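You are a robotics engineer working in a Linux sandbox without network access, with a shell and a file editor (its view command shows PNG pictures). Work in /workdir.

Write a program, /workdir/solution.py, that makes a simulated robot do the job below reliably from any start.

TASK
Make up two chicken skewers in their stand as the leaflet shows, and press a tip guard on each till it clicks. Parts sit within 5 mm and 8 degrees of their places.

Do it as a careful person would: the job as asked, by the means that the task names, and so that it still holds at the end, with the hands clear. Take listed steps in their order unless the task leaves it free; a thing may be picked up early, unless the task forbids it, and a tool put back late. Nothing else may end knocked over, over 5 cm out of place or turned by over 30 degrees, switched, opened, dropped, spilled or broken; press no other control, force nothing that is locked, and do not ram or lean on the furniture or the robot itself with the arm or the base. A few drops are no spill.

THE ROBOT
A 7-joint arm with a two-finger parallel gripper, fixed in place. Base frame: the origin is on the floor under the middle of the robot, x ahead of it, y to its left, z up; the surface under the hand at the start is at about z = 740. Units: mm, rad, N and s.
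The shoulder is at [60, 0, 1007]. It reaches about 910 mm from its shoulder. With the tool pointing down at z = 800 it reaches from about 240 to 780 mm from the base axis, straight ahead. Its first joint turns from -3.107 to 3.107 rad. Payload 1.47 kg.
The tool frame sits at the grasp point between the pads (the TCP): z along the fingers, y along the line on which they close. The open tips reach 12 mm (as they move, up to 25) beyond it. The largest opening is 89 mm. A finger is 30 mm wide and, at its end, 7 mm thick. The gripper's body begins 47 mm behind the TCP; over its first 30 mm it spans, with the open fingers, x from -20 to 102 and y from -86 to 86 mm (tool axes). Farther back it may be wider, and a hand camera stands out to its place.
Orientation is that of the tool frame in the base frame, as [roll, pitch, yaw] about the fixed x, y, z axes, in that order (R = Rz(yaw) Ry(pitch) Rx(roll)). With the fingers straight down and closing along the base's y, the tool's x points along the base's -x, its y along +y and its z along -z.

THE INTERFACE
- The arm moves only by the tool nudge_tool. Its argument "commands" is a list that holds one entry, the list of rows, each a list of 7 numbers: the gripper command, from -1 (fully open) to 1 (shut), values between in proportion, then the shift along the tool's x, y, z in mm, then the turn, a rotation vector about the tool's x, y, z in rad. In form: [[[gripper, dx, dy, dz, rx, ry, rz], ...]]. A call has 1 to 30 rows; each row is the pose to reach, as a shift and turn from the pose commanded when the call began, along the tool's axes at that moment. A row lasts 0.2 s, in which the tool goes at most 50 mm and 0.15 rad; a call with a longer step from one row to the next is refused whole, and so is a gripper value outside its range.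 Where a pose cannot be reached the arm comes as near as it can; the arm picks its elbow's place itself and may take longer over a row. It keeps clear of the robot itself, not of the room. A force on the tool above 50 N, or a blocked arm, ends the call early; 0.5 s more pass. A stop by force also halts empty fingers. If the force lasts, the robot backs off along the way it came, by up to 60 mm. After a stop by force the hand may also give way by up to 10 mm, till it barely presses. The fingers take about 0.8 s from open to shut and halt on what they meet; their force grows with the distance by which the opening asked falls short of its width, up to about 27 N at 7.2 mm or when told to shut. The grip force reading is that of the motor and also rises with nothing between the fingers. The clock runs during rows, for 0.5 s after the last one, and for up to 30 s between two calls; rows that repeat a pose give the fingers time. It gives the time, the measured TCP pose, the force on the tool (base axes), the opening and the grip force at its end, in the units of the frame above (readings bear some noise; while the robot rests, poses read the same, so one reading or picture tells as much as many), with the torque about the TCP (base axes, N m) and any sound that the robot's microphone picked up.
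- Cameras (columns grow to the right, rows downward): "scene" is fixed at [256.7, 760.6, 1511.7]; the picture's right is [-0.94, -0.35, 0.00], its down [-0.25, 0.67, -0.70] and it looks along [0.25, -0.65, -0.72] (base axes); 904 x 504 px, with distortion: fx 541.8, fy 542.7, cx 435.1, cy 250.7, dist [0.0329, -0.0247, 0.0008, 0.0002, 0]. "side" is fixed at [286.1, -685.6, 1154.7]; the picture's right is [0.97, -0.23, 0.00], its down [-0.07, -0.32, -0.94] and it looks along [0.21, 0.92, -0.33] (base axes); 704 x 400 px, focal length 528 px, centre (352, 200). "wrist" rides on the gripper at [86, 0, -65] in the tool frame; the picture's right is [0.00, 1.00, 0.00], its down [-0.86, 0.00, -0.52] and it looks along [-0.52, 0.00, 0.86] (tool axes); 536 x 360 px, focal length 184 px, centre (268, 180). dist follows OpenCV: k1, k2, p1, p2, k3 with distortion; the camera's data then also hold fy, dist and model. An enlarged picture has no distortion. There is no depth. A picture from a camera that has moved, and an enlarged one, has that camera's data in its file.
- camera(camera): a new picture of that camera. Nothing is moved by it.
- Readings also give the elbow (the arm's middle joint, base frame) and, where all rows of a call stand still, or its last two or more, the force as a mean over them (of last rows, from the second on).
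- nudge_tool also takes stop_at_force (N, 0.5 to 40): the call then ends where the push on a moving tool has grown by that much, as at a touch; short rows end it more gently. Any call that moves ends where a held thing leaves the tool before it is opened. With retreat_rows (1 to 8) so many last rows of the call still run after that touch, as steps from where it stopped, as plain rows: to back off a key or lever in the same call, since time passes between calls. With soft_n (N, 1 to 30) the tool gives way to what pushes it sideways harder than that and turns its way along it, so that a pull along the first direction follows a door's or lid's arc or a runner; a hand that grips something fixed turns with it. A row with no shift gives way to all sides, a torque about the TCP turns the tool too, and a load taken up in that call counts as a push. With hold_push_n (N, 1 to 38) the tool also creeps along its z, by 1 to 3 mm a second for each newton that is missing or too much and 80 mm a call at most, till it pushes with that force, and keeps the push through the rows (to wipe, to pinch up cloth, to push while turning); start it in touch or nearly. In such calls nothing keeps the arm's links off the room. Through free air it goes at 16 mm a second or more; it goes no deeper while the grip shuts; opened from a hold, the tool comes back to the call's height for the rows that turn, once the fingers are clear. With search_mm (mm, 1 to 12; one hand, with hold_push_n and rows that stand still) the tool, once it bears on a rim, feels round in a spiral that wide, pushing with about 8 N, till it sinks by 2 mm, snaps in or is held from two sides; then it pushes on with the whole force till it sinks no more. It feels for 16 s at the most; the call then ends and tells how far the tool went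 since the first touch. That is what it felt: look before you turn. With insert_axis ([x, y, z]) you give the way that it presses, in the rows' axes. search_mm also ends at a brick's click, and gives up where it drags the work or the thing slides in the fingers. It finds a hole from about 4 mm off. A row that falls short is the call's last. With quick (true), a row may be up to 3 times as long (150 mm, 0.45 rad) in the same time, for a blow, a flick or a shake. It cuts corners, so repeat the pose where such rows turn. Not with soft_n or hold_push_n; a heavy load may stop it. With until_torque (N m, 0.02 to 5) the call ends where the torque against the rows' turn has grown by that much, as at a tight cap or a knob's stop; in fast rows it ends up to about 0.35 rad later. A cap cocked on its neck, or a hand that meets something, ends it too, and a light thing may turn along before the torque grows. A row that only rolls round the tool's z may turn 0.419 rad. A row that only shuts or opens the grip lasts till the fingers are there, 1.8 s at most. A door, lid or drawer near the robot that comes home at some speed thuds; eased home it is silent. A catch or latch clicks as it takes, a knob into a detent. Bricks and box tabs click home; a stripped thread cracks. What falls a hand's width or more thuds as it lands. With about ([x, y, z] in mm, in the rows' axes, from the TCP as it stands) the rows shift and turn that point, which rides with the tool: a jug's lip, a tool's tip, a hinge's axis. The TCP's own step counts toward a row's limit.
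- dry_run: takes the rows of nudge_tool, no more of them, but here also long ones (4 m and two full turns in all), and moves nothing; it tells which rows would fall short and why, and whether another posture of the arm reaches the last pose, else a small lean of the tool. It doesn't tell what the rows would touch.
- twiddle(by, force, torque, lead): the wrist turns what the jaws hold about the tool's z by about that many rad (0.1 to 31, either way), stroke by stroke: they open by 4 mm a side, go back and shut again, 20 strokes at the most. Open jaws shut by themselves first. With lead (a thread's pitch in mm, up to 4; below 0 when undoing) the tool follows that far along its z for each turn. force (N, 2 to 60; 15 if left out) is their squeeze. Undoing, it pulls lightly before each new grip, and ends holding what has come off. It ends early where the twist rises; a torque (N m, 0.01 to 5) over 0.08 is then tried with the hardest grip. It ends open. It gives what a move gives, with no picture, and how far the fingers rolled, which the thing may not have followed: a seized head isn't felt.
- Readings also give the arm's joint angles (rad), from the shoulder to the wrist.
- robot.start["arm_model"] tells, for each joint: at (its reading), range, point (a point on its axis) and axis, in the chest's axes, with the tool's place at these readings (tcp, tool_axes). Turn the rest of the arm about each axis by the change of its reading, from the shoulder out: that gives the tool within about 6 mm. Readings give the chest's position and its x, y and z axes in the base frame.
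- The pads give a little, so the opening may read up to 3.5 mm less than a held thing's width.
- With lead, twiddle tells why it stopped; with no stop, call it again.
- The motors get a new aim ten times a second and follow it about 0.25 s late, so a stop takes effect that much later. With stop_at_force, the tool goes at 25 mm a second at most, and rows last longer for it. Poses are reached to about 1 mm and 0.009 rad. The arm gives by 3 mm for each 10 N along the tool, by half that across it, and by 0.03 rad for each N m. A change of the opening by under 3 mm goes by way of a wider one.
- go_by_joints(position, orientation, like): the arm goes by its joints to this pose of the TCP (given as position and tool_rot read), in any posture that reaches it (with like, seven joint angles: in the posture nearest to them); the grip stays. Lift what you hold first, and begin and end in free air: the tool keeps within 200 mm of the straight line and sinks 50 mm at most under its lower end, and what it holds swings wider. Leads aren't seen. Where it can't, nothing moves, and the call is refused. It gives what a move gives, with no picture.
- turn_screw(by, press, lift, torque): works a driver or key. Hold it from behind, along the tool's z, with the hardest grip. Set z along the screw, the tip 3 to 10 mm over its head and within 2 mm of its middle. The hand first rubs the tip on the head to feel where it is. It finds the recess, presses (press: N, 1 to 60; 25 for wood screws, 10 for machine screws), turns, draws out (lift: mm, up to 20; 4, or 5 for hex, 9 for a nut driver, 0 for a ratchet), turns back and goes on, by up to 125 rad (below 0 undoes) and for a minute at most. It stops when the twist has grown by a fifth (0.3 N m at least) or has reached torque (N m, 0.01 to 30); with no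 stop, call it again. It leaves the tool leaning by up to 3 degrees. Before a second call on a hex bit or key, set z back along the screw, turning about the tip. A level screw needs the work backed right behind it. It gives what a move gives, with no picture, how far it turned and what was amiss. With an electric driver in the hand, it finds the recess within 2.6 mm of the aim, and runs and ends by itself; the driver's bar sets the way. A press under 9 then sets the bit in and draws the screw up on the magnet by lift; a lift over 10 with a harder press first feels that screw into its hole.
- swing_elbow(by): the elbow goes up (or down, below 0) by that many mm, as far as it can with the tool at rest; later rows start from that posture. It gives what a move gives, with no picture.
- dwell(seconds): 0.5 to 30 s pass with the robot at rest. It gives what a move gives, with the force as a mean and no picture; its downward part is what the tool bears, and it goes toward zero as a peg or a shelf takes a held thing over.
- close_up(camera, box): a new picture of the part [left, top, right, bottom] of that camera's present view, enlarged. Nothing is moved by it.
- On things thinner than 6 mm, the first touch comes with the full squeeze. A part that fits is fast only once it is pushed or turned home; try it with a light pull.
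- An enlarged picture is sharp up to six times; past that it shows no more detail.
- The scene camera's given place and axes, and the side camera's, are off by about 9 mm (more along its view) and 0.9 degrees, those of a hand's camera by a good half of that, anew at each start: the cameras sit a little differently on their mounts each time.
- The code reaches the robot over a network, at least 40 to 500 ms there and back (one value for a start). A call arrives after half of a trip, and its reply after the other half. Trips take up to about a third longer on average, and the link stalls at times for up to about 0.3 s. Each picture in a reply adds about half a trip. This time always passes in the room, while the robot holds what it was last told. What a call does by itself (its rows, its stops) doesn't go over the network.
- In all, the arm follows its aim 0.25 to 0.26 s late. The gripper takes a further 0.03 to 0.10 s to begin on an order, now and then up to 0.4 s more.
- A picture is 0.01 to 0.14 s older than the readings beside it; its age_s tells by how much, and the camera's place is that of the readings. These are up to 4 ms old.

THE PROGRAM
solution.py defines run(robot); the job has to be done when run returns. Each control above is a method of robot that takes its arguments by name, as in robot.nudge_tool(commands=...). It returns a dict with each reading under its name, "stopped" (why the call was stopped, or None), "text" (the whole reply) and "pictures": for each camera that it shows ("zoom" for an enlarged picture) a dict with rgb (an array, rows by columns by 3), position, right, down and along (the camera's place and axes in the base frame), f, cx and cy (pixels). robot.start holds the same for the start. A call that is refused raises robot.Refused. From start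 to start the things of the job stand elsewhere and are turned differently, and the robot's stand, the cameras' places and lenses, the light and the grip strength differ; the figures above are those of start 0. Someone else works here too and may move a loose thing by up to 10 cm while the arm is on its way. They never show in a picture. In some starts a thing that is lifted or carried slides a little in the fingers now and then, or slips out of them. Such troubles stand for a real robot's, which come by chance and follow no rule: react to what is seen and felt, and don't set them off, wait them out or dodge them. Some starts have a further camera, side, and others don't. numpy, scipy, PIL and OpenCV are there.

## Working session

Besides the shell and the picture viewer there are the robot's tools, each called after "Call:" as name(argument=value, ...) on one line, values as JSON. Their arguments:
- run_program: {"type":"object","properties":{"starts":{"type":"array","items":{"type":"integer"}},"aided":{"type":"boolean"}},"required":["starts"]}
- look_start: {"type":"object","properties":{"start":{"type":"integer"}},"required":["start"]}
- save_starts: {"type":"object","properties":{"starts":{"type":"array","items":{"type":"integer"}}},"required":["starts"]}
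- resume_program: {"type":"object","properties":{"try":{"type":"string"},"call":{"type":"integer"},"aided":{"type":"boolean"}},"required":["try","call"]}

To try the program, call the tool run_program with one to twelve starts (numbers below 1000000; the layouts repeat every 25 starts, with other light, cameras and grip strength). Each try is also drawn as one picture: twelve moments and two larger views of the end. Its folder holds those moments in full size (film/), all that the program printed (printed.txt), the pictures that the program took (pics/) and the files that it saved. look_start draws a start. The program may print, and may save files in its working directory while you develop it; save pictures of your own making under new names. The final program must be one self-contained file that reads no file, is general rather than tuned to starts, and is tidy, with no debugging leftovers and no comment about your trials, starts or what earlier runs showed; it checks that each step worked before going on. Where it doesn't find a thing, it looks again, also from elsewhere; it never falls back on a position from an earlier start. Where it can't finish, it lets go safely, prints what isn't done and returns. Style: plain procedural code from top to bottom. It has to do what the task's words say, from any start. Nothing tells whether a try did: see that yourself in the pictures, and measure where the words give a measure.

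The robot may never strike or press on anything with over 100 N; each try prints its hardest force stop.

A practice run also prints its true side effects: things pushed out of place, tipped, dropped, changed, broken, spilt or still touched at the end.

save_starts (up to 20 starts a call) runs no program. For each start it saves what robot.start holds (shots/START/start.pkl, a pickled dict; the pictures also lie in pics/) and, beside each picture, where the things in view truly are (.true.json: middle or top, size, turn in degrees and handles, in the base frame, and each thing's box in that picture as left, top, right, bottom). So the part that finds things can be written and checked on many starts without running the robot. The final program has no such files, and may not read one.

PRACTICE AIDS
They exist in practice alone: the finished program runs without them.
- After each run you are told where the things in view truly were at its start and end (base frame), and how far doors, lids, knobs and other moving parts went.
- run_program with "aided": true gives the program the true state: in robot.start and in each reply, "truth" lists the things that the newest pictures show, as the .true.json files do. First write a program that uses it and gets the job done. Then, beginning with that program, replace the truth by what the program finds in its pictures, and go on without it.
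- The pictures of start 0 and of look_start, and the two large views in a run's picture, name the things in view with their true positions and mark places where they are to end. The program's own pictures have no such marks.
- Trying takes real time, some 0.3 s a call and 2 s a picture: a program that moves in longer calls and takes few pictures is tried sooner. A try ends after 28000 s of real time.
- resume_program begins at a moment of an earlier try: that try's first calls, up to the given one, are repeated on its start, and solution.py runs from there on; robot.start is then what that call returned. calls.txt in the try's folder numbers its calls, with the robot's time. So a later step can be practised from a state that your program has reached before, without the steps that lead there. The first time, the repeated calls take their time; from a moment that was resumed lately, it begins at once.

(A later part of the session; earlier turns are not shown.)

```bash
cd /workdir && sed -n 800,1192p solution.py
```

```text
    return height_above(job, relief, np.asarray(places)[:, None] + points @ axes.T).min(1)


def arm_middles(job, joints):
    """Centres of balls that cover the wrist and the part of the forearm that is clear of the arm's foot."""
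    _, axes, points, directions = arm_pose(job, joints)
    forearm = [middle + side * directions[5]
               for middle in np.linspace(points[3], points[5], 8) for side in (-60, 0, 60)]
    return ([middle for middle in forearm if distance(middle, job.shoulder) > 160]
            + [points[6] - back * axes[:, 2] for back in (30, 65, 100)])


def way_down(job, relief, points, place, axes, lift, hang=0):
    """A posture high up from which the arm gets to a pose, the last lift mm straight down; or None."""
    above = place + lift * UP
    top = max(TRAVEL_HEIGHT + max(hang, -(points @ axes[2]).min()), above[2])
    belly = lathe([(r, -np.sqrt(52 ** 2 - r ** 2)) for r in range(2, 52, 7)])
    for inward in (0, 70, -70, 140):
        high = np.append(place[:2], top) + inward * unit((job.shoulder - place) * [1, 1, 0])
        if inward and room_below(job, relief, points, np.linspace(above, high, 30), axes).min() < 15:
            continue
        for first in postures(job, high, axes):
            joints = first
            for stop in ((high + above) / 2, above, place):
                last, joints = joints, solve_joints(job, stop, axes, joints)
                if joints is None or np.abs(joints - last).max() > 0.9:
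                    break
                if room_below(job, relief, belly, arm_middles(job, joints), np.eye(3)).min() < 8:
                    break
            else:
                return SimpleNamespace(high=high, above=above, place=place, axes=axes, joints=first)
    return None


def failures(job, place, axes):
    """How often the hand, turned about like this, has failed at this place."""
    return sum(distance(place, where) < 15 and np.linalg.norm(turn_between(axes, how)) < 0.4
               for where, how in job.failed)


def release_options(job, reliefs, points, kind, goal, tilt, along, holds):
    """For each hold, the costs and tool poses with which a part held at this tilt is let go at the goal."""
    square = goal.yaw is not None
    options = [[] for _ in holds]
    for azimuth in (goal.yaw + np.arange(4) * np.pi / 2 if square else np.arange(12) * np.pi / 6):
        axes = hand_axes(azimuth, tilt - goal.lean)
        places = goal.place + along * np.cos(goal.lean) * UP - holds @ axes.T
        tight, roomy = (np.maximum(1 - room_below(job, relief, points, places, axes), 0) for relief in reliefs)
        awkward = 0.15 * abs(abs(wrap(azimuth - heading(goal.place - job.shoulder))) - 1.7)
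        awkward += 3 * failures(job, goal.place, axes) + 2 * (kind == "skewer" and tilt < 40 * DEGREE)
        for index in np.flatnonzero(tight <= goal.fall):
            cost = 0.08 * tight[index] + min(0.02 * (roomy - tight)[index], 1.5) + awkward
            options[index].append((cost, places[index] + tight[index] * UP, axes))
    return [sorted(entries, key=lambda entry: entry[0]) for entries in options]


def grasp_options(job, reliefs, points, thing, goal, along, anyhow):
    """All grasps that leave room for the hand at the part and at the goal, with their costs and releases."""
    kind, (middle, frame) = thing.kind, thing.pose
    frame = np.eye(3) if anyhow and kind != "chicken" else frame
    holds = np.array([[x, 0, z] for x in (0, 4, -4, 8, -8, 11.5, -11.5) for z in HOLD_DEPTHS[kind]], float)
    hold_costs = 0.015 * holds[:, 0] ** 2 + 0.015 * (holds[:, 2] - HOLD_DEPTHS[kind][0]) ** 2
    ends = [frame] if kind in ("skewer", "guard") else [frame, frame * [1, -1, -1]]
    azimuths = np.arange(24) * np.pi / 12 if anyhow or kind != "chicken" else np.arange(4) * np.pi / 2
    zero = job.board[1][:, 0] if is_level(frame) else UP
    options = []
    for tilt in (tilt for tilt in TILTS if -1.1 < tilt - goal.lean < 1.6):
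        releases = None
        for end, azimuth in product(ends, azimuths):
            axes = end @ hand_axes(azimuth + (kind != "chicken") * heading(zero @ end), tilt)
            if axes[2, 2] > -0.52 or abs(axes[2, 1]) > 0.65:
                continue
            releases = releases or release_options(job, reliefs, points[1], kind, goal, tilt, along, holds)
            usable = np.flatnonzero([len(entries) for entries in releases])
            places = middle + along * frame[:, 2] - holds[usable] @ axes.T
            margin = 1.4 if is_level(frame) else 2.5
            tight, roomy = (room_below(job, *pair, places, axes) > margin for pair in zip(reliefs, points))
            cost = 2 * (1 + axes[2, 2]) + 6 * abs(axes[2, 1]) + 0.2 * (end is not frame)
            cost += 3 * failures(job, middle, axes)
            for index, place, spacious in zip(usable[tight], places[tight], roomy[tight]):
                for extra, *release in releases[index]:
                    part_x = release[1] @ axes.T @ frame[:, 0]
                    askew = goal.yaw is not None and abs(wrap(heading(part_x) - goal.yaw)) > 0.5
                    options.append((cost + hold_costs[index] + 1.5 * (not spacious) + extra + 0.7 * askew,
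                                    (place, axes), release, spacious))
    return sorted(options, key=lambda entry: entry[0])


def plan_move(job, thing, goal, anyhow=False):
    """The best way that the arm can follow to take a part and let it go at the goal, or None.

    With anyhow, a cube may be taken by its corners, and a round part without regard to how it lies.
    """
    relief = present_relief(job, thing)
    reliefs = [cv2.dilate(relief, disc(size)) for size in (5, 11)]
    widest = WIDTH[thing.kind] + 8 * (anyhow and thing.kind != "tomato")
    openings = widest + np.array([8, 22 if thing.kind == "skewer" else 14])
    points = [hand_points(WIDTH[thing.kind], opening) for opening in openings]
    for along in GRIP_SPOTS.get(thing.kind, (0,)):
        hang, hopeless = HEIGHT[thing.kind] / 2 + along + 20, set()
        for cost, grasp, release, spacious in grasp_options(job, reliefs, points, thing, goal, along, anyhow):
            keys = (0, grasp[1].tobytes()), (1, release[1].tobytes())
            if hopeless.intersection(keys):
                continue
            ways = (way_down(job, reliefs[1], points[1], *grasp, 55),
                    way_down(job, reliefs[1], points[1], *release, goal.depth + 25, hang))
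            if all(ways):
                return SimpleNamespace(thing=thing, goal=goal, take=ways[0], leave=ways[1], cost=cost,
                                       opening=openings[int(spacious)], release=openings[1])
            hopeless.update(key for key, way in zip(keys, ways) if not way)
    return None


def plan_detour(job, thing):
    """A way to set a part down on a free spot, more upright, from where it can be taken better."""
    relief = present_relief(job, thing)
    grid = ground_grid(*job.board, RELIEF_SIZE, 1)[:-1, :-1]
    flat = (cv2.morphologyEx(relief, cv2.MORPH_GRADIENT, np.ones((3, 3))) < 1) & (np.abs(relief - grid[..., 2]) < 5)
    merit = np.minimum(cv2.distanceTransform(np.uint8(flat), cv2.DIST_L2, 5), 50 + HEIGHT[thing.kind] / 4)
    merit -= 0.3 * np.maximum(np.abs(distance(grid, job.shoulder) - 480) - 130, 0)
    merit -= 0.3 * np.maximum(200 - distance(grid, job.stand[0]), 0)
    ground = np.append(grid.reshape(-1, 3)[merit.argmax(), :2], relief.flat[merit.argmax()])
    body = np.concatenate([points for points, _, _ in SHAPES[thing.kind]])
    for lean in np.array((90,) if thing.kind == "skewer" else (0, 90, 120)) * DEGREE:
        rise = -(body @ turn([0, lean, 0])[2]).min()
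        goal = SimpleNamespace(place=ground + rise * UP, yaw=None, lean=lean, depth=10, fall=8 if lean else 3)
        plan = plan_move(job, thing, goal) or thing.kind != "skewer" and plan_move(job, thing, goal, True)
        if plan:
            return plan
    return None


def choose_plan(job, kind, goal):
    """Look for parts of a kind, those hemmed in by the stand first, and plan to bring one to the goal."""
    for round_ in range(4):
        if round_:
            survey(job, round_ - 1)
        plans, measured, checked = [], [], []
        while not any(plan.cost < 3.2 for plan in plans):
            left = [thing for thing in job.things
                    if thing.kind == kind and all(distance(thing.place, place) > 12 for place in checked)]
            if not left:
                break
            near = min(left, key=lambda thing: distance(thing.place, job.stand[0] + 60 * job.stand[1][:, 0])
                       + 1e4 * max(0.75 - thing.score, 0)).place
            checked.append(near)
            thing = examine(job, kind, near)
            if thing:
                checked.append(thing.place)
                measured.append(thing)
                plan = plan_move(job, thing, goal)
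                if not plan and distance(thing.place, job.stand[0]) < 150:
                    detour = plan_detour(job, thing)
                    if detour:
                        return detour
                plans += [plan] if plan else []
        if plans:
            return min(plans, key=lambda plan: plan.cost)
        for thing in measured:
            plan = plan_detour(job, thing)
            if plan:
                return plan
    raise RuntimeError(f"no {kind} was found that the hand can take")


def come_above(job, way):
    """Bring the hand down to just above a place. If it can't get there, it stays high up."""
    if not travel(job, way.high, way.axes, way.joints):
        return False
    for step in (30, 10, 5):
        if glide(job, way.above, step):
            return True
        if job.reading["stopped"]:
            break
    glide(job, way.high)
    return False


def withdraw(job, way):
    """Go back up the way that the hand came down."""
    for _ in range(3):
        if job.place[2] < way.above[2] - 2:
            glide(job, np.append(job.aim[0][:2], way.above[2]), 10)
        if glide(job, way.high, axes=way.axes) or job.place[2] > way.high[2] - 15:
            return
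    raise RuntimeError("the hand can't get back up")


def holding(job, kind):
    return job.opening == 0 and WIDTH[kind] * 0.6 < job.reading["finger_gap"] < WIDTH[kind] + 11


def see_held(job, kind, guess, downs=()):
    """Pose of the held part in the tool's frame as a picture shows it, or None if it isn't to be seen near the guess.

    downs are the directions, in the tool's frame, in which its weight may have made it slide.
    """
    place, axes = job.place + job.axes @ guess[0], job.axes @ guess[1]
    views, across = [snap(job, place, HEIGHT[kind] + 50)], job.axes[:, 1]
    level, plumb = (0.06, 0.3) if downs else (0.15, 0.06)
    free = block_diag([level * np.cross(across, UP), 0.1 * across, plumb * UP], job.axes.T * [[0.03], [0.1], [0.03]])
    starts = [place] + [place + slide * job.axes @ down for down in downs for slide in (3, 6, 9, 12)]
    fits = [fit(views, SHAPES[kind], start, axes, [3, 2, 1.5, 1, 1], free) for start in starts]
    place, axes, quality = max(fits, key=lambda entry: entry[2] + 0.1 * (entry is fits[0]))
    return ((place - job.place) @ job.axes, job.axes.T @ axes) if quality > FAINT_FIT else None


def pick_up(job, plan):
    """Take the planned part and lift it.

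    Gives its pose in the tool's frame, as measured on the worktop and as seen in the hand; None if the hand is empty.
    """
    thing, way, held = plan.thing, plan.take, None
    kind, pose = thing.kind, thing.pose
    thing.pose = None
    set_fingers(job, plan.opening)
    if come_above(job, way):
        view = snap(job, pose[0], HEIGHT[kind] + 50)
        free = ON_TABLE if is_level(pose[1]) else np.eye(6)
        place, axes, _ = fit(thing.views + [view] * 2, SHAPES[kind], *pose, [2, 1.5, 1], free)
        there, _, quality = fit([view], SHAPES[kind], place, axes, [3, 2, 1.5, 1], ON_TABLE)
        grasp = way.place + (place - pose[0]) * [1, 1, 0]
        if quality > GOOD_FIT and distance(there, place) < 2.5:
            glide(job, grasp, 5, stop_at_force=4)
        if np.linalg.norm(job.place - grasp) < 3:
            set_fingers(job, 0)
            gripped = (place - job.place) @ job.axes * [1, 0, 1], job.axes.T @ axes
            seen = holding(job, kind) and see_held(job, kind, gripped)
            if seen:
                held = SimpleNamespace(pose=gripped, seen=seen)
            else:
                set_fingers(job, plan.opening)
        withdraw(job, way)
    if held:
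        job.things = [other for other in job.things if distance(other.place, thing.place) > 12]
    else:
        job.failed.append((pose[0], way.axes))
    return held


def line_up(plan, middle, frame):
    """Tool place and axes with which a part, held at this pose in the tool's frame, stands upright on its seat."""
    height, axes = HEIGHT[plan.thing.kind], plan.leave.axes
    upward = frame[:, 2] * np.sign(axes[2] @ frame[:, 2])
    lean = np.cross(axes @ upward, UP)
    axes = turn(unit(lean) * np.clip(np.linalg.norm(lean) - 1 / height, 0, 0.3)) @ axes
    return plan.goal.place - height / 2 * UP - axes @ (middle - height / 2 * upward), axes


def slide_home(job, plan, held):
    """Lower the held part over the tip or into the hole, feeling round if it meets the rim. Tells if it went in."""
    kind, way = plan.thing.kind, plan.leave
    force, spread = (9, 0.9) if kind == "skewer" else (5, 1.2)
    for attempt in range(10):
        if not holding(job, kind):
            return False
        seen = see_held(job, kind, held.seen, [-plan.take.axes[2], -way.axes[2]]) or held.seen
        seat, axes = line_up(plan, held.pose[0] + seen[0] - held.seen[0], seen[1] @ held.seen[1].T @ held.pose[1])
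        seat += turn(2.4 * attempt * UP) @ [spread * np.sqrt(attempt), 0, 0]
        mouth = seat + plan.goal.depth * UP
        if not glide(job, mouth + 6 * UP, 5, axes):
            continue
        glide(job, mouth - 9 * UP, 2, stop_at_force=force)
        if job.place[2] < mouth[2] - 5.5:
            glide(job, np.append(seat[:2], max(seat[2], way.place[2])), 5, stop_at_force=force)
            if job.place[2] < max(mouth[2] - 16, seat[2] + 5):
                return holding(job, kind)
        glide(job, np.append(job.aim[0][:2], mouth[2] + 10), 5)
    return False


def press_guard(job, plan):
    """Press the held guard down until it clicks, with a fresh grip and more force if it doesn't at once."""
    place = job.place
    for force in (12, 20, 28):
        glide(job, place - (1 + force / 2) * UP, 1, stop_at_force=force)
        if job.clicked:
            return
        set_fingers(job, plan.release)
        glide(job, place, 5)
        set_fingers(job, 0)


def deliver(job, plan, held):
    """Bring the held part to the stand and let it go on its seat. If it won't go there, it stays in the hand."""
    if not come_above(job, plan.leave):
        return
    job.clicked = False
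    if slide_home(job, plan, held):
        if plan.thing.kind == "guard":
            press_guard(job, plan)
        set_fingers(job, plan.release)
    withdraw(job, plan.leave)


def set_down(job, way, opening):
    """Put the held part down on the worktop."""
    if come_above(job, way):
        glide(job, way.place, 5, stop_at_force=3)
        set_fingers(job, opening)
        withdraw(job, way)


def is_seated(job, kind, goal):
    """Whether pictures from round the stand show such a part at the goal. They also tell if the stand has moved."""
    yaws = np.arange(12) * np.pi / 6 if kind == "chicken" else [0]
    shape = SHAPES[kind][-1:] if kind == "skewer" else SHAPES[kind]
    for phase in (0, 0.5):
        views = look_round(job, (2 * goal.place + job.stand[0]) / 3, 240, 3, phase, [goal.place])
        fits = [fit(views, shape, goal.place, turn(yaw * UP), [6, 4, 3, 2, 1.5, 1]) for yaw in yaws]
        place, _, quality = max(fits, key=lambda entry: entry[2])
        follow_stand(job, views)
        if quality > (FAINT_FIT if kind == "skewer" else GOOD_FIT) and abs(place - goal.place)[2] < 5:
            return True
    return False


def next_goal(job, kind, side, yaw):
    """Where the middle of the next part on a side belongs, how deep it goes on, and how far it may slide by itself."""
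    if kind == "skewer":
        foot, depth = -HOLE_DEPTH, HOLE_DEPTH
    else:
        foot = TIP_HEIGHT - GUARD_DEPTH if kind == "guard" else job.filled[side]
        depth = TIP_HEIGHT - foot
    return SimpleNamespace(place=hole_place(job, side) + (foot + HEIGHT[kind] / 2) * UP, lean=0, depth=depth,
                           yaw=None if yaw is None else heading(job.stand[1][:, 0]) + yaw * DEGREE,
                           fall=np.clip(depth - HOLE_DEPTH, 0, 32))


def add_part(job, kind, side, yaw):
    """Fetch a part and mount it on one side of the stand, starting over whenever a step doesn't work."""
    job.failed = []
    for _ in range(10):
        goal = next_goal(job, kind, side, yaw)
        plan = choose_plan(job, kind, goal)
        held = pick_up(job, plan)
        if not held:
            continue
        if holding(job, kind) and plan.goal is goal:
            deliver(job, plan, held)
        elif holding(job, kind):
            set_down(job, plan.leave, plan.release)
        if holding(job, kind):
            job.failed.append((plan.goal.place, plan.leave.axes))
            set_down(job, plan.take, plan.opening)
            if holding(job, kind):
                break
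        elif plan.goal is goal and is_seated(job, kind, goal):
            if kind == "guard" and not job.clicked:
                raise RuntimeError("a tip guard is on its tip but did not click")
            job.filled[side] = COLLAR_HEIGHT if kind == "skewer" else TIP_HEIGHT - goal.depth + HEIGHT[kind]
            return
        elif job.opening:
            scan(job, plan.goal.place)
        else:
            survey(job)
    raise RuntimeError(f"the {kind} would not go on")


def begin(robot):
    """What is known at the start: the arm, its readings and the wrist camera in the tool's frame."""
    job = SimpleNamespace(robot=robot, opening=FULL_OPENING, clicked=False, things=[], filled={}, failed=[])
    job.arm = {name: np.array(value, float) for name, value in robot.start["arm_model"].items()}
    job.chest = np.array(robot.start["chest position"], float)
    job.shoulder = job.chest + job.arm["point"][0]
    note(job, robot.start)
    lens = make_view(robot.start["pictures"]["wrist"], [np.zeros(3), np.eye(3)])
    job.lens = dict(lens, eye=(lens["eye"] - job.place) @ job.axes, axes=job.axes.T @ lens["axes"])
    return job


def let_go(job):
    """Lower whatever the hand still holds until it touches, open the fingers and rise clear."""
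    if job.opening == 0 and job.reading["finger_gap"] > 2:
        glide(job, np.append(job.place[:2], TABLE_TOP + 28), 5, stop_at_force=3)
        set_fingers(job, job.reading["finger_gap"] + 14)
    glide(job, np.append(job.place[:2], max(job.place[2], TRAVEL_HEIGHT + 60)), 15)


def run(robot):
    job = begin(robot)
    steps = [(kind, side, yaws and yaws[side]) for kind, yaws in RECIPE for side in (0, 1)]
    try:
        find_fixtures(job)
        survey(job)
        while steps:
            add_part(job, *steps[0])
            steps.pop(0)
        print("Both skewers are made up and both tip guards have clicked.")
    except (RuntimeError, robot.Refused) as trouble:
        print(f"Stopped: {trouble}.")
        print("Not done:", ", ".join(f"{kind} ({('left', 'right')[side]})" for kind, side, _ in steps))
    let_go(job)
```

```bash
cd /workdir && python - <<'E'
import ast,collections
src=open('solution.py').read()
t=ast.parse(src)
loads=collections.Counter(n.id for n in ast.walk(t) if isinstance(n,ast.Name) and isinstance(n.ctx,ast.Load))
for n in t.body:
    names=[]
    if isinstance(n,ast.FunctionDef): names=[n.name]
    elif isinstance(n,ast.Assign): names=[x.id for tg in n.targets for x in ast.walk(tg) if isinstance(x,ast.Name)]
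    elif isinstance(n,(ast.Import,ast.ImportFrom)): names=[(a.asname or a.name) for a in n.names]
    for x in names:
        if not loads[x]: print('unused',x)
for f in [n for n in t.body if isinstance(n,ast.FunctionDef)]:
    l={n.id for n in ast.walk(f) if isinstance(n,ast.Name) and isinstance(n.ctx,ast.Load)}
    s={n.id for n in ast.walk(f) if isinstance(n,ast.Name) and isinstance(n.ctx,ast.Store)}|{a.arg for a in f.args.args}
    if s-l-{'_'}: print(f.name,s-l-{'_'})
E
grep -n -i -E "truth|open\(|debug|trace|pickle" solution.py; cp solution.py final_v1.py
```

```text
unused run
```

Call:
run_program(starts=[200,201,202,203,204,205,206,207,208,209,210,211], aided=false)

```text
start 200: the program ran to its end; ended at 907 s after 534 calls; force stops 0; side effects: none; picture: runs/037_start200/film.png
truly, at the start (base frame, mm): steel skewer middle [541.0, -130.0, 771.0], turned -90.0 degrees; chicken cube middle [564.0, 347.0, 770.0], turned -4.0 degrees; green pepper ring middle [670.0, 3.0, 763.0], turned 124.0 degrees; chicken cube middle [424.0, 258.0, 766.0], turned 75.0 degrees; cherry tomato middle [504.0, 162.0, 766.0], turned 161.0 degrees; chicken cube middle [438.0, 361.0, 766.0], turned -101.0 degrees; steel skewer middle [541.0, -190.0, 771.0], turned -90.0 degrees; chicken cube middle [474.0, 264.0, 766.0], turned -25.0 degrees; green pepper ring middle [682.0, 246.0, 763.0], turned 70.0 degrees; chicken cube middle [433.0, 463.0, 766.0], turned 85.0 degrees; cherry tomato middle [437.0, 97.0, 766.0], turned 51.0 degrees; chicken cube middle [410.0, 408.0, 766.0], turned 85.0 degrees; tip guard middle [407.0, 10.0, 763.0], turned -17.0 degrees; tip guard middle [447.0, 30.0, 763.0], turned -78.0 degrees; steel vegetable tray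 middle [580.0, -10.0, 760.0], turned -90.0 degrees; skewer stand middle [570.0, 190.0, 771.0], turned -90.0 degrees
truly, at the end (base frame, mm): steel skewer middle [570.0, 235.0, 857.0], turned 29.0 degrees; chicken cube middle [570.0, 236.0, 831.0], turned -1.0 degrees; green pepper ring middle [569.0, 146.0, 852.0], turned -118.0 degrees; chicken cube middle [570.0, 146.0, 831.0], turned -144.0 degrees; cherry tomato middle [570.0, 236.0, 897.0], turned 72.0 degrees; chicken cube middle [569.0, 146.0, 873.0], turned -5.0 degrees; steel skewer middle [570.0, 145.0, 857.0], turned -11.0 degrees; chicken cube middle [570.0, 236.0, 873.0], turned -40.0 degrees; green pepper ring middle [570.0, 236.0, 852.0], turned -82.0 degrees; chicken cube middle [570.0, 146.0, 922.0], turned 45.0 degrees; cherry tomato middle [569.0, 146.0, 897.0], turned -132.0 degrees; chicken cube middle [570.0, 236.0, 922.0], turned 11.0 degrees; tip guard middle [570.0, 145.0, 951.0], turned 54.0 degrees; tip guard middle [570.0, 235.0, 951.0], turned -34.0 degrees; steel vegetable tray middle [580.0, -10.0, 760.0], turned -90.0 degrees; skewer stand middle [570.0, 190.0, 771.0], turned -90.0 degrees
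Both skewers are made up and both tip guards have clicked.

start 201: the program ran to its end; ended at 852 s after 542 calls; force stops 0; side effects: none; picture: runs/037_start201/film.png
truly, at the start (base frame, mm): steel skewer middle [474.0, 291.0, 771.0], turned -45.0 degrees; chicken cube middle [303.0, 643.0, 766.0], turned -67.0 degrees; green pepper ring middle [515.0, 442.0, 763.0], turned 85.0 degrees; chicken cube middle [58.0, 522.0, 766.0], turned 131.0 degrees; cherry tomato middle [342.0, 569.0, 766.0], turned -169.0 degrees; chicken cube middle [-15.0, 605.0, 766.0], turned 172.0 degrees; steel skewer middle [517.0, 248.0, 771.0], turned -45.0 degrees; chicken cube middle [176.0, 354.0, 755.0], turned -139.0 degrees; green pepper ring middle [389.0, 512.0, 763.0], turned 65.0 degrees; chicken cube middle [57.0, 772.0, 770.0], turned -52.0 degrees; cherry tomato middle [273.0, 376.0, 766.0], turned 123.0 degrees; chicken cube middle [112.0, 616.0, 770.0], turned 108.0 degrees; tip guard middle [462.0, 496.0, 763.0], turned -22.0 degrees; tip guard middle [208.0, 460.0, 763.0], turned -60.0 degrees; skewer stand middle [269.0, 537.0, 771.0], turned -45.0 degrees; long green board middle [255.0, 523.0, 756.0], turned -45.0 degrees
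truly, at the end (base frame, mm): steel skewer middle [237.0, 569.0, 857.0], turned -58.0 degrees; chicken cube middle [300.0, 506.0, 922.0], turned 90.0 degrees; green pepper ring middle [300.0, 505.0, 852.0], turned -171.0 degrees; chicken cube middle [300.0, 507.0, 831.0], turned -10.0 degrees; cherry tomato middle [237.0, 569.0, 897.0], turned -49.0 degrees; chicken cube middle [236.0, 570.0, 922.0], turned 55.0 degrees; steel skewer middle [301.0, 506.0, 857.0], turned 52.0 degrees; chicken cube middle [237.0, 570.0, 873.0], turned -174.0 degrees; green pepper ring middle [236.0, 569.0, 852.0], turned -86.0 degrees; chicken cube middle [299.0, 506.0, 873.0], turned 40.0 degrees; cherry tomato middle [300.0, 505.0, 897.0], turned 46.0 degrees; chicken cube middle [237.0, 571.0, 831.0], turned -45.0 degrees; tip guard middle [301.0, 506.0, 951.0], turned 83.0 degrees; tip guard middle [237.0, 569.0, 951.0], turned 0.0 degrees; steel vegetable tray middle [417.0, 403.0, 760.0], turned -45.0 degrees; skewer stand middle [269.0, 537.0, 771.0], turned -45.0 degrees
Both skewers are made up and both tip guards have clicked.

start 202: the program ran to its end; ended at 1069 s after 596 calls; force stops 0; side effects: none; picture: runs/037_start202/film.png
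truly, at the start (base frame, mm): steel skewer middle [441.0, -30.0, 771.0], turned -90.0 degrees; chicken cube middle [450.0, 452.0, 770.0], turned 171.0 degrees; green pepper ring middle [307.0, 155.0, 763.0], turned -40.0 degrees; chicken cube middle [542.0, 246.0, 766.0], turned -118.0 degrees; cherry tomato middle [313.0, 233.0, 766.0], turned 86.0 degrees; chicken cube middle [335.0, 366.0, 766.0], turned -34.0 degrees; steel skewer middle [441.0, -90.0, 771.0], turned -90.0 degrees; chicken cube middle [558.0, 357.0, 766.0], turned -53.0 degrees; green pepper ring middle [583.0, 94.0, 763.0], turned -137.0 degrees; chicken cube middle [334.0, 441.0, 766.0], turned 24.0 degrees; cherry tomato middle [368.0, 311.0, 766.0], turned -84.0 degrees; chicken cube middle [302.0, 517.0, 766.0], turned -151.0 degrees; tip guard middle [410.0, 285.0, 763.0], turned 9.0 degrees; tip guard middle [561.0, 193.0, 763.0], turned -107.0 degrees; steel vegetable tray middle [480.0, 90.0, 760.0], turned -90.0 degrees; skewer stand middle [470.0, 290.0, 771.0], turned -90.0 degrees
truly, at the end (base frame, mm): steel skewer middle [470.0, 335.0, 857.0], turned 16.0 degrees; chicken cube middle [470.0, 335.0, 873.0], turned -40.0 degrees; green pepper ring middle [470.0, 246.0, 852.0], turned -72.0 degrees; chicken cube middle [470.0, 335.0, 831.0], turned -91.0 degrees; cherry tomato middle [469.0, 246.0, 897.0], turned -63.0 degrees; chicken cube middle [469.0, 246.0, 873.0], turned -5.0 degrees; steel skewer middle [470.0, 245.0, 857.0], turned -11.0 degrees; chicken cube middle [470.0, 245.0, 831.0], turned -55.0 degrees; green pepper ring middle [470.0, 334.0, 852.0], turned 143.0 degrees; chicken cube middle [470.0, 336.0, 922.0], turned 10.0 degrees; cherry tomato middle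 [470.0, 336.0, 897.0], turned 36.0 degrees; chicken cube middle [470.0, 245.0, 922.0], turned 45.0 degrees; tip guard middle [281.0, 198.0, 747.0], turned -97.0 degrees; tip guard middle [470.0, 335.0, 951.0], turned 88.0 degrees; skewer stand middle [470.0, 290.0, 771.0], turned -90.0 degrees; long green board middle [450.0, 290.0, 756.0], turned -90.0 degrees
Stopped: the guard would not go on.
Not done: guard (right)

start 203: the program ran to its end; ended at 950 s after 561 calls; force stops 0; side effects: none; picture: runs/037_start203/film.png
truly, at the start (base frame, mm): steel skewer middle [510.0, 255.0, 771.0], turned -45.0 degrees; chicken cube middle [258.0, 412.0, 766.0], turned 98.0 degrees; green pepper ring middle [335.0, 239.0, 763.0], turned -16.0 degrees; chicken cube middle [365.0, 543.0, 766.0], turned 87.0 degrees; cherry tomato middle [285.0, 368.0, 766.0], turned -133.0 degrees; chicken cube middle [53.0, 476.0, 755.0], turned -142.0 degrees; steel skewer middle [552.0, 213.0, 771.0], turned -45.0 degrees; chicken cube middle [214.0, 479.0, 766.0], turned -177.0 degrees; green pepper ring middle [552.0, 416.0, 763.0], turned 71.0 degrees; chicken cube middle [163.0, 619.0, 770.0], turned 84.0 degrees; cherry tomato middle [274.0, 311.0, 766.0], turned 72.0 degrees; chicken cube middle [322.0, 593.0, 766.0], turned 116.0 degrees; tip guard middle [146.0, 405.0, 749.0], turned 21.0 degrees; tip guard middle [593.0, 349.0, 763.0], turned -144.0 degrees; skewer stand middle [304.0, 502.0, 771.0], turned -45.0 degrees; long green board middle [290.0, 488.0, 756.0], turned -45.0 degrees
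truly, at the end (base frame, mm): steel skewer middle [272.0, 534.0, 857.0], turned -90.0 degrees; chicken cube middle [335.0, 470.0, 831.0], turned 169.0 degrees; green pepper ring middle [336.0, 471.0, 852.0], turned -48.0 degrees; chicken cube middle [336.0, 469.0, 922.0], turned 90.0 degrees; cherry tomato middle [271.0, 533.0, 897.0], turned -118.0 degrees; chicken cube middle [272.0, 535.0, 922.0], turned 144.0 degrees; steel skewer middle [336.0, 471.0, 857.0], turned 51.0 degrees; chicken cube middle [272.0, 533.0, 831.0], turned 135.0 degrees; green pepper ring middle [271.0, 534.0, 852.0], turned -7.0 degrees; chicken cube middle [273.0, 534.0, 873.0], turned 5.0 degrees; cherry tomato middle [336.0, 470.0, 897.0], turned 179.0 degrees; chicken cube middle [335.0, 470.0, 873.0], turned 40.0 degrees; tip guard middle [272.0, 534.0, 951.0], turned -54.0 degrees; tip guard middle [336.0, 471.0, 951.0], turned -159.0 degrees; steel vegetable tray middle [453.0, 368.0, 760.0], turned -45.0 degrees; skewer stand middle [304.0, 502.0, 771.0], turned -45.0 degrees
Both skewers are made up and both tip guards have clicked.

start 204: the program ran to its end; ended at 969 s after 610 calls; force stops 0; side effects: none; picture: runs/037_start204/film.png
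truly, at the start (base frame, mm): steel skewer middle [441.0, -130.0, 771.0], turned -90.0 degrees; chicken cube middle [324.0, 101.0, 766.0], turned -136.0 degrees; green pepper ring middle [559.0, 137.0, 763.0], turned -35.0 degrees; chicken cube middle [500.0, 373.0, 770.0], turned -56.0 degrees; cherry tomato middle [389.0, 108.0, 766.0], turned -38.0 degrees; chicken cube middle [351.0, 211.0, 766.0], turned -8.0 degrees; steel skewer middle [441.0, -190.0, 771.0], turned -90.0 degrees; chicken cube middle [356.0, 161.0, 766.0], turned 10.0 degrees; green pepper ring middle [281.0, -233.0, 752.0], turned -88.0 degrees; chicken cube middle [553.0, 215.0, 766.0], turned 39.0 degrees; cherry tomato middle [286.0, 202.0, 752.0], turned 163.0 degrees; chicken cube middle [314.0, 361.0, 766.0], turned 113.0 degrees; tip guard middle [375.0, 265.0, 763.0], turned -37.0 degrees; tip guard middle [282.0, -2.0, 749.0], turned 51.0 degrees; steel meat tray middle [450.0, 440.0, 760.0], turned -90.0 degrees; skewer stand middle [470.0, 190.0, 771.0], turned -90.0 degrees
truly, at the end (base frame, mm): steel skewer middle [470.0, 235.0, 857.0], turned -144.0 degrees; chicken cube middle [471.0, 144.0, 873.0], turned -5.0 degrees; green pepper ring middle [471.0, 234.0, 852.0], turned 112.0 degrees; chicken cube middle [471.0, 235.0, 922.0], turned 10.0 degrees; cherry tomato middle [471.0, 234.0, 897.0], turned 21.0 degrees; chicken cube middle [470.0, 236.0, 873.0], turned -40.0 degrees; steel skewer middle [470.0, 145.0, 857.0], turned -6.0 degrees; chicken cube middle [471.0, 145.0, 831.0], turned -55.0 degrees; green pepper ring middle [471.0, 144.0, 852.0], turned -157.0 degrees; chicken cube middle [471.0, 236.0, 831.0], turned -90.0 degrees; cherry tomato middle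 [471.0, 146.0, 897.0], turned 12.0 degrees; chicken cube middle [471.0, 145.0, 922.0], turned 45.0 degrees; tip guard middle [470.0, 235.0, 951.0], turned -23.0 degrees; tip guard middle [470.0, 145.0, 951.0], turned -9.0 degrees; steel vegetable tray middle [480.0, -10.0, 760.0], turned -90.0 degrees; skewer stand middle [470.0, 190.0, 771.0], turned -90.0 degrees
Both skewers are made up and both tip guards have clicked.

start 205: the program ran to its end; ended at 1226 s after 672 calls; force stops 0; side effects: none; picture: runs/037_start205/film.png
truly, at the start (base frame, mm): steel skewer middle [591.0, -80.0, 771.0], turned -90.0 degrees; chicken cube middle [711.0, 201.0, 766.0], turned 158.0 degrees; green pepper ring middle [528.0, -217.0, 749.0], turned 64.0 degrees; chicken cube middle [551.0, 353.0, 766.0], turned -71.0 degrees; cherry tomato middle [508.0, 85.0, 766.0], turned 10.0 degrees; chicken cube middle [484.0, 411.0, 766.0], turned 35.0 degrees; steel skewer middle [591.0, -140.0, 771.0], turned -90.0 degrees; chicken cube middle [700.0, 336.0, 766.0], turned 47.0 degrees; green pepper ring middle [494.0, 191.0, 763.0], turned -61.0 degrees; chicken cube middle [467.0, 499.0, 766.0], turned 107.0 degrees; cherry tomato middle [501.0, 302.0, 766.0], turned 125.0 degrees; chicken cube middle [475.0, 596.0, 766.0], turned -50.0 degrees; tip guard middle [428.0, -49.0, 749.0], turned 146.0 degrees; tip guard middle [471.0, -21.0, 763.0], turned -22.0 degrees; steel vegetable tray middle [630.0, 40.0, 760.0], turned -90.0 degrees; skewer stand middle [620.0, 240.0, 771.0], turned -90.0 degrees
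truly, at the end (base frame, mm): steel skewer middle [620.0, 285.0, 857.0], turned -28.0 degrees; chicken cube middle [621.0, 285.0, 922.0], turned 10.0 degrees; green pepper ring middle [622.0, 195.0, 852.0], turned 96.0 degrees; chicken cube middle [621.0, 286.0, 873.0], turned -40.0 degrees; cherry tomato middle [620.0, 196.0, 897.0], turned -22.0 degrees; chicken cube middle [619.0, 195.0, 831.0], turned 125.0 degrees; steel skewer middle [620.0, 195.0, 857.0], turned -6.0 degrees; chicken cube middle [621.0, 286.0, 831.0], turned -90.0 degrees; green pepper ring middle [621.0, 285.0, 852.0], turned 148.0 degrees; chicken cube middle [620.0, 195.0, 873.0], turned -5.0 degrees; cherry tomato middle [621.0, 285.0, 897.0], turned 48.0 degrees; chicken cube middle [621.0, 195.0, 922.0], turned 45.0 degrees; tip guard middle [620.0, 195.0, 951.0], turned -94.0 degrees; tip guard middle [620.0, 285.0, 951.0], turned -77.0 degrees; skewer stand middle [620.0, 240.0, 771.0], turned -90.0 degrees; long green board middle [600.0, 240.0, 756.0], turned -90.0 degrees
Both skewers are made up and both tip guards have clicked.

start 206: the program ran to its end; ended at 796 s after 511 calls; force stops 0; side effects: none; picture: runs/037_start206/film.png
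truly, at the start (base frame, mm): steel skewer middle [441.0, -230.0, 771.0], turned -90.0 degrees; chicken cube middle [382.0, 128.0, 766.0], turned 161.0 degrees; green pepper ring middle [374.0, 24.0, 763.0], turned 69.0 degrees; chicken cube middle [306.0, 342.0, 766.0], turned 151.0 degrees; cherry tomato middle [570.0, -230.0, 766.0], turned 112.0 degrees; chicken cube middle [569.0, 113.0, 766.0], turned -57.0 degrees; steel skewer middle [441.0, -290.0, 771.0], turned -90.0 degrees; chicken cube middle [495.0, 209.0, 766.0], turned 179.0 degrees; green pepper ring middle [388.0, -113.0, 763.0], turned -79.0 degrees; chicken cube middle [394.0, 210.0, 766.0], turned 90.0 degrees; cherry tomato middle [570.0, -110.0, 767.0], turned 104.0 degrees; chicken cube middle [318.0, 283.0, 766.0], turned -44.0 degrees; tip guard middle [302.0, -196.0, 763.0], turned -103.0 degrees; tip guard middle [285.0, -137.0, 749.0], turned -55.0 degrees; steel vegetable tray middle [480.0, -110.0, 760.0], turned -90.0 degrees; skewer stand middle [470.0, 90.0, 771.0], turned -90.0 degrees
truly, at the end (base frame, mm): steel skewer middle [470.0, 135.0, 857.0], turned 31.0 degrees; chicken cube middle [469.0, 134.0, 873.0], turned -40.0 degrees; green pepper ring middle [470.0, 134.0, 852.0], turned -81.0 degrees; chicken cube middle [470.0, 44.0, 922.0], turned 45.0 degrees; cherry tomato middle [469.0, 45.0, 897.0], turned -173.0 degrees; chicken cube middle [471.0, 134.0, 831.0], turned -91.0 degrees; steel skewer middle [470.0, 45.0, 857.0], turned -4.0 degrees; chicken cube middle [470.0, 44.0, 831.0], turned -53.0 degrees; green pepper ring middle [470.0, 44.0, 852.0], turned 13.0 degrees; chicken cube middle [470.0, 44.0, 873.0], turned -5.0 degrees; cherry tomato middle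 [471.0, 134.0, 897.0], turned 47.0 degrees; chicken cube middle [469.0, 135.0, 922.0], turned 10.0 degrees; tip guard middle [470.0, 135.0, 951.0], turned 167.0 degrees; tip guard middle [470.0, 45.0, 951.0], turned -145.0 degrees; steel vegetable tray middle [480.0, -110.0, 760.0], turned -90.0 degrees; skewer stand middle [470.0, 90.0, 771.0], turned -90.0 degrees
Both skewers are made up and both tip guards have clicked.

start 207: the program ran to its end; ended at 824 s after 532 calls; force stops 0; side effects: none; picture: runs/037_start207/film.png
truly, at the start (base frame, mm): steel skewer middle [474.0, 291.0, 771.0], turned -45.0 degrees; chicken cube middle [127.0, 638.0, 770.0], turned 6.0 degrees; green pepper ring middle [341.0, 247.0, 763.0], turned 126.0 degrees; chicken cube middle [221.0, 430.0, 766.0], turned -112.0 degrees; cherry tomato middle [353.0, 398.0, 770.0], turned -122.0 degrees; chicken cube middle [103.0, 725.0, 770.0], turned 43.0 degrees; steel skewer middle [517.0, 248.0, 771.0], turned -45.0 degrees; chicken cube middle [276.0, 627.0, 766.0], turned 132.0 degrees; green pepper ring middle [170.0, 539.0, 763.0], turned 154.0 degrees; chicken cube middle [115.0, 476.0, 766.0], turned 121.0 degrees; cherry tomato middle [415.0, 482.0, 770.0], turned 150.0 degrees; chicken cube middle [6.0, 562.0, 766.0], turned -62.0 degrees; tip guard middle [569.0, 250.0, 763.0], turned -26.0 degrees; tip guard middle [235.0, 473.0, 763.0], turned -44.0 degrees; long green board middle [255.0, 523.0, 756.0], turned -45.0 degrees; skewer stand middle [269.0, 537.0, 771.0], turned -45.0 degrees
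truly, at the end (base frame, mm): steel skewer middle [237.0, 569.0, 857.0], turned -88.0 degrees; chicken cube middle [301.0, 505.0, 831.0], turned 171.0 degrees; green pepper ring middle [302.0, 504.0, 852.0], turned -53.0 degrees; chicken cube middle [237.0, 568.0, 831.0], turned 135.0 degrees; cherry tomato middle [301.0, 504.0, 897.0], turned 162.0 degrees; chicken cube middle [301.0, 506.0, 873.0], turned 40.0 degrees; steel skewer middle [301.0, 506.0, 857.0], turned 52.0 degrees; chicken cube middle [302.0, 505.0, 922.0], turned 90.0 degrees; green pepper ring middle [237.0, 568.0, 852.0], turned 137.0 degrees; chicken cube middle [238.0, 569.0, 873.0], turned 5.0 degrees; cherry tomato middle [238.0, 568.0, 897.0], turned 43.0 degrees; chicken cube middle [237.0, 568.0, 922.0], turned 55.0 degrees; tip guard middle [301.0, 506.0, 951.0], turned -176.0 degrees; tip guard middle [237.0, 569.0, 951.0], turned 31.0 degrees; steel vegetable tray middle [417.0, 403.0, 760.0], turned -45.0 degrees; skewer stand middle [269.0, 537.0, 771.0], turned -45.0 degrees
Both skewers are made up and both tip guards have clicked.

start 208: the program ran to its end; ended at 983 s after 563 calls; force stops 0; side effects: none; picture: runs/037_start208/film.png
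truly, at the start (base frame, mm): steel skewer middle [510.0, 255.0, 771.0], turned -45.0 degrees; chicken cube middle [410.0, 553.0, 766.0], turned 168.0 degrees; green pepper ring middle [268.0, 424.0, 763.0], turned 133.0 degrees; chicken cube middle [278.0, 617.0, 766.0], turned -137.0 degrees; cherry tomato middle [501.0, 478.0, 766.0], turned -46.0 degrees; chicken cube middle [8.0, 597.0, 766.0], turned 169.0 degrees; steel skewer middle [552.0, 213.0, 771.0], turned -45.0 degrees; chicken cube middle [90.0, 521.0, 766.0], turned -28.0 degrees; green pepper ring middle [378.0, 306.0, 763.0], turned -151.0 degrees; chicken cube middle [92.0, 737.0, 770.0], turned -52.0 degrees; cherry tomato middle [247.0, 347.0, 766.0], turned 60.0 degrees; chicken cube middle [136.0, 499.0, 766.0], turned -65.0 degrees; tip guard middle [380.0, 157.0, 749.0], turned 129.0 degrees; tip guard middle [175.0, 479.0, 763.0], turned -137.0 degrees; steel vegetable tray middle [453.0, 368.0, 760.0], turned -45.0 degrees; skewer stand middle [304.0, 502.0, 771.0], turned -45.0 degrees
truly, at the end (base frame, mm): steel skewer middle [272.0, 534.0, 857.0], turned -32.0 degrees; chicken cube middle [272.0, 535.0, 873.0], turned 1.0 degrees; green pepper ring middle [272.0, 535.0, 852.0], turned 13.0 degrees; chicken cube middle [335.0, 472.0, 873.0], turned 40.0 degrees; cherry tomato middle [271.0, 534.0, 897.0], turned 43.0 degrees; chicken cube middle [336.0, 472.0, 922.0], turned 91.0 degrees; steel skewer middle [336.0, 471.0, 857.0], turned 52.0 degrees; chicken cube middle [272.0, 535.0, 831.0], turned -45.0 degrees; green pepper ring middle [336.0, 470.0, 852.0], turned -49.0 degrees; chicken cube middle [271.0, 535.0, 922.0], turned 55.0 degrees; cherry tomato middle [335.0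, 471.0, 897.0], turned 119.0 degrees; chicken cube middle [336.0, 471.0, 831.0], turned -10.0 degrees; tip guard middle [336.0, 471.0, 951.0], turned -127.0 degrees; tip guard middle [272.0, 534.0, 951.0], turned -2.0 degrees; skewer stand middle [304.0, 502.0, 771.0], turned -45.0 degrees; long green board middle [290.0, 488.0, 756.0], turned -45.0 degrees
Both skewers are made up and both tip guards have clicked.

start 209: the program ran to its end; ended at 849 s after 559 calls; force stops 0; side effects: none; picture: runs/037_start209/film.png
truly, at the start (base frame, mm): steel skewer middle [441.0, -80.0, 771.0], turned -90.0 degrees; chicken cube middle [576.0, 293.0, 766.0], turned 81.0 degrees; green pepper ring middle [449.0, -198.0, 763.0], turned -137.0 degrees; chicken cube middle [372.0, 81.0, 766.0], turned 150.0 degrees; cherry tomato middle [367.0, 2.0, 766.0], turned -155.0 degrees; chicken cube middle [397.0, 319.0, 766.0], turned -67.0 degrees; steel skewer middle [441.0, -140.0, 771.0], turned -90.0 degrees; chicken cube middle [383.0, 246.0, 766.0], turned 154.0 degrees; green pepper ring middle [350.0, 176.0, 763.0], turned -148.0 degrees; chicken cube middle [328.0, 565.0, 766.0], turned -40.0 degrees; cherry tomato middle [398.0, 176.0, 766.0], turned 179.0 degrees; chicken cube middle [307.0, 459.0, 766.0], turned -130.0 degrees; tip guard middle [284.0, -13.0, 749.0], turned 45.0 degrees; tip guard middle [328.0, 218.0, 763.0], turned 153.0 degrees; steel vegetable tray middle [480.0, 40.0, 760.0], turned -90.0 degrees
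truly, at the end (base frame, mm): steel skewer middle [470.0, 285.0, 857.0], turned 31.0 degrees; chicken cube middle [471.0, 285.0, 831.0], turned 90.0 degrees; green pepper ring middle [470.0, 195.0, 852.0], turned -127.0 degrees; chicken cube middle [469.0, 196.0, 873.0], turned -5.0 degrees; cherry tomato middle [470.0, 195.0, 897.0], turned -174.0 degrees; chicken cube middle [470.0, 285.0, 873.0], turned -40.0 degrees; steel skewer middle [470.0, 195.0, 857.0], turned -5.0 degrees; chicken cube middle [469.0, 196.0, 831.0], turned -56.0 degrees; green pepper ring middle [470.0, 285.0, 852.0], turned 168.0 degrees; chicken cube middle [469.0, 196.0, 922.0], turned 45.0 degrees; cherry tomato middle [470.0, 286.0, 897.0], turned -60.0 degrees; chicken cube middle [470.0, 286.0, 922.0], turned 10.0 degrees; tip guard middle [470.0, 195.0, 951.0], turned 164.0 degrees; tip guard middle [470.0, 285.0, 951.0], turned -57.0 degrees; skewer stand middle [470.0, 240.0, 771.0], turned -90.0 degrees; long green board middle [450.0, 240.0, 756.0], turned -90.0 degrees
Both skewers are made up and both tip guards have clicked.

start 210: the program ran to its end; ended at 1074 s after 582 calls; force stops 0; side effects: none; picture: runs/037_start210/film.png
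truly, at the start (base frame, mm): steel skewer middle [441.0, -230.0, 771.0], turned -90.0 degrees; chicken cube middle [569.0, 57.0, 766.0], turned 67.0 degrees; green pepper ring middle [407.0, -375.0, 752.0], turned -7.0 degrees; chicken cube middle [368.0, 31.0, 766.0], turned 164.0 degrees; cherry tomato middle [471.0, -94.0, 770.0], turned -166.0 degrees; chicken cube middle [312.0, 65.0, 766.0], turned -47.0 degrees; steel skewer middle [441.0, -290.0, 771.0], turned -90.0 degrees; chicken cube middle [391.0, 135.0, 766.0], turned -115.0 degrees; green pepper ring middle [362.0, -152.0, 763.0], turned 132.0 degrees; chicken cube middle [486.0, 406.0, 770.0], turned -97.0 degrees; cherry tomato middle [305.0, -79.0, 766.0], turned -12.0 degrees; chicken cube middle [315.0, 177.0, 766.0], turned 175.0 degrees; tip guard middle [287.0, -1.0, 749.0], turned 162.0 degrees; tip guard middle [366.0, -33.0, 763.0], turned -93.0 degrees; steel vegetable tray middle [480.0, -110.0, 760.0], turned -90.0 degrees; skewer stand middle [470.0, 90.0, 771.0], turned -90.0 degrees
truly, at the end (base frame, mm): steel skewer middle [470.0, 135.0, 857.0], turned -148.0 degrees; chicken cube middle [471.0, 135.0, 831.0], turned -90.0 degrees; green pepper ring middle [471.0, 45.0, 852.0], turned 129.0 degrees; chicken cube middle [471.0, 136.0, 873.0], turned -40.0 degrees; cherry tomato middle [470.0, 134.0, 897.0], turned -47.0 degrees; chicken cube middle [471.0, 46.0, 873.0], turned -5.0 degrees; steel skewer middle [470.0, 45.0, 857.0], turned -5.0 degrees; chicken cube middle [471.0, 45.0, 831.0], turned -56.0 degrees; green pepper ring middle [471.0, 136.0, 852.0], turned 114.0 degrees; chicken cube middle [472.0, 45.0, 922.0], turned 45.0 degrees; cherry tomato middle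 [470.0, 47.0, 897.0], turned -162.0 degrees; chicken cube middle [471.0, 136.0, 922.0], turned 10.0 degrees; tip guard middle [470.0, 45.0, 951.0], turned -107.0 degrees; tip guard middle [470.0, 135.0, 951.0], turned -34.0 degrees; steel vegetable tray middle [480.0, -110.0, 760.0], turned -90.0 degrees; skewer stand middle [470.0, 90.0, 771.0], turned -90.0 degrees
Both skewers are made up and both tip guards have clicked.

start 211: the program ran to its end; ended at 965 s after 555 calls; force stops 0; side effects: none; picture: runs/037_start211/film.png
truly, at the start (base frame, mm): steel skewer middle [545.0, 220.0, 771.0], turned -45.0 degrees; chicken cube middle [200.0, 375.0, 766.0], turned 136.0 degrees; green pepper ring middle [445.0, 240.0, 763.0], turned 95.0 degrees; chicken cube middle [54.0, 536.0, 766.0], turned -123.0 degrees; cherry tomato middle [423.0, 188.0, 766.0], turned 118.0 degrees; chicken cube middle [255.0, 453.0, 766.0], turned -55.0 degrees; steel skewer middle [588.0, 177.0, 771.0], turned -45.0 degrees; chicken cube middle [433.0, 482.0, 766.0], turned 124.0 degrees; green pepper ring middle [407.0, 287.0, 763.0], turned -33.0 degrees; chicken cube middle [204.0, 486.0, 766.0], turned 133.0 degrees; cherry tomato middle [544.0, 320.0, 770.0], turned 132.0 degrees; chicken cube middle [353.0, 566.0, 766.0], turned -54.0 degrees; tip guard middle [308.0, 296.0, 763.0], turned -147.0 degrees; tip guard middle [621.0, 363.0, 763.0], turned -121.0 degrees; skewer stand middle [339.0, 467.0, 771.0], turned -45.0 degrees; long green board middle [325.0, 453.0, 756.0], turned -45.0 degrees
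truly, at the end (base frame, mm): steel skewer middle [307.0, 498.0, 857.0], turned 6.0 degrees; chicken cube middle [371.0, 435.0, 873.0], turned 40.0 degrees; green pepper ring middle [372.0, 436.0, 852.0], turned 20.0 degrees; chicken cube middle [306.0, 498.0, 922.0], turned 55.0 degrees; cherry tomato middle [371.0, 436.0, 897.0], turned -168.0 degrees; chicken cube middle [370.0, 435.0, 831.0], turned -9.0 degrees; steel skewer middle [372.0, 435.0, 857.0], turned -73.0 degrees; chicken cube middle [307.0, 498.0, 831.0], turned -45.0 degrees; green pepper ring middle [307.0, 499.0, 852.0], turned -90.0 degrees; chicken cube middle [308.0, 499.0, 873.0], turned 7.0 degrees; cherry tomato middle [308.0, 499.0, 897.0], turned 11.0 degrees; chicken cube middle [371.0, 435.0, 922.0], turned 90.0 degrees; tip guard middle [307.0, 498.0, 951.0], turned -147.0 degrees; tip guard middle [372.0, 435.0, 951.0], turned 149.0 degrees; skewer stand middle [339.0, 467.0, 771.0], turned -45.0 degrees; long green board middle [325.0, 453.0, 756.0], turned -45.0 degrees
Both skewers are made up and both tip guards have clicked.
```

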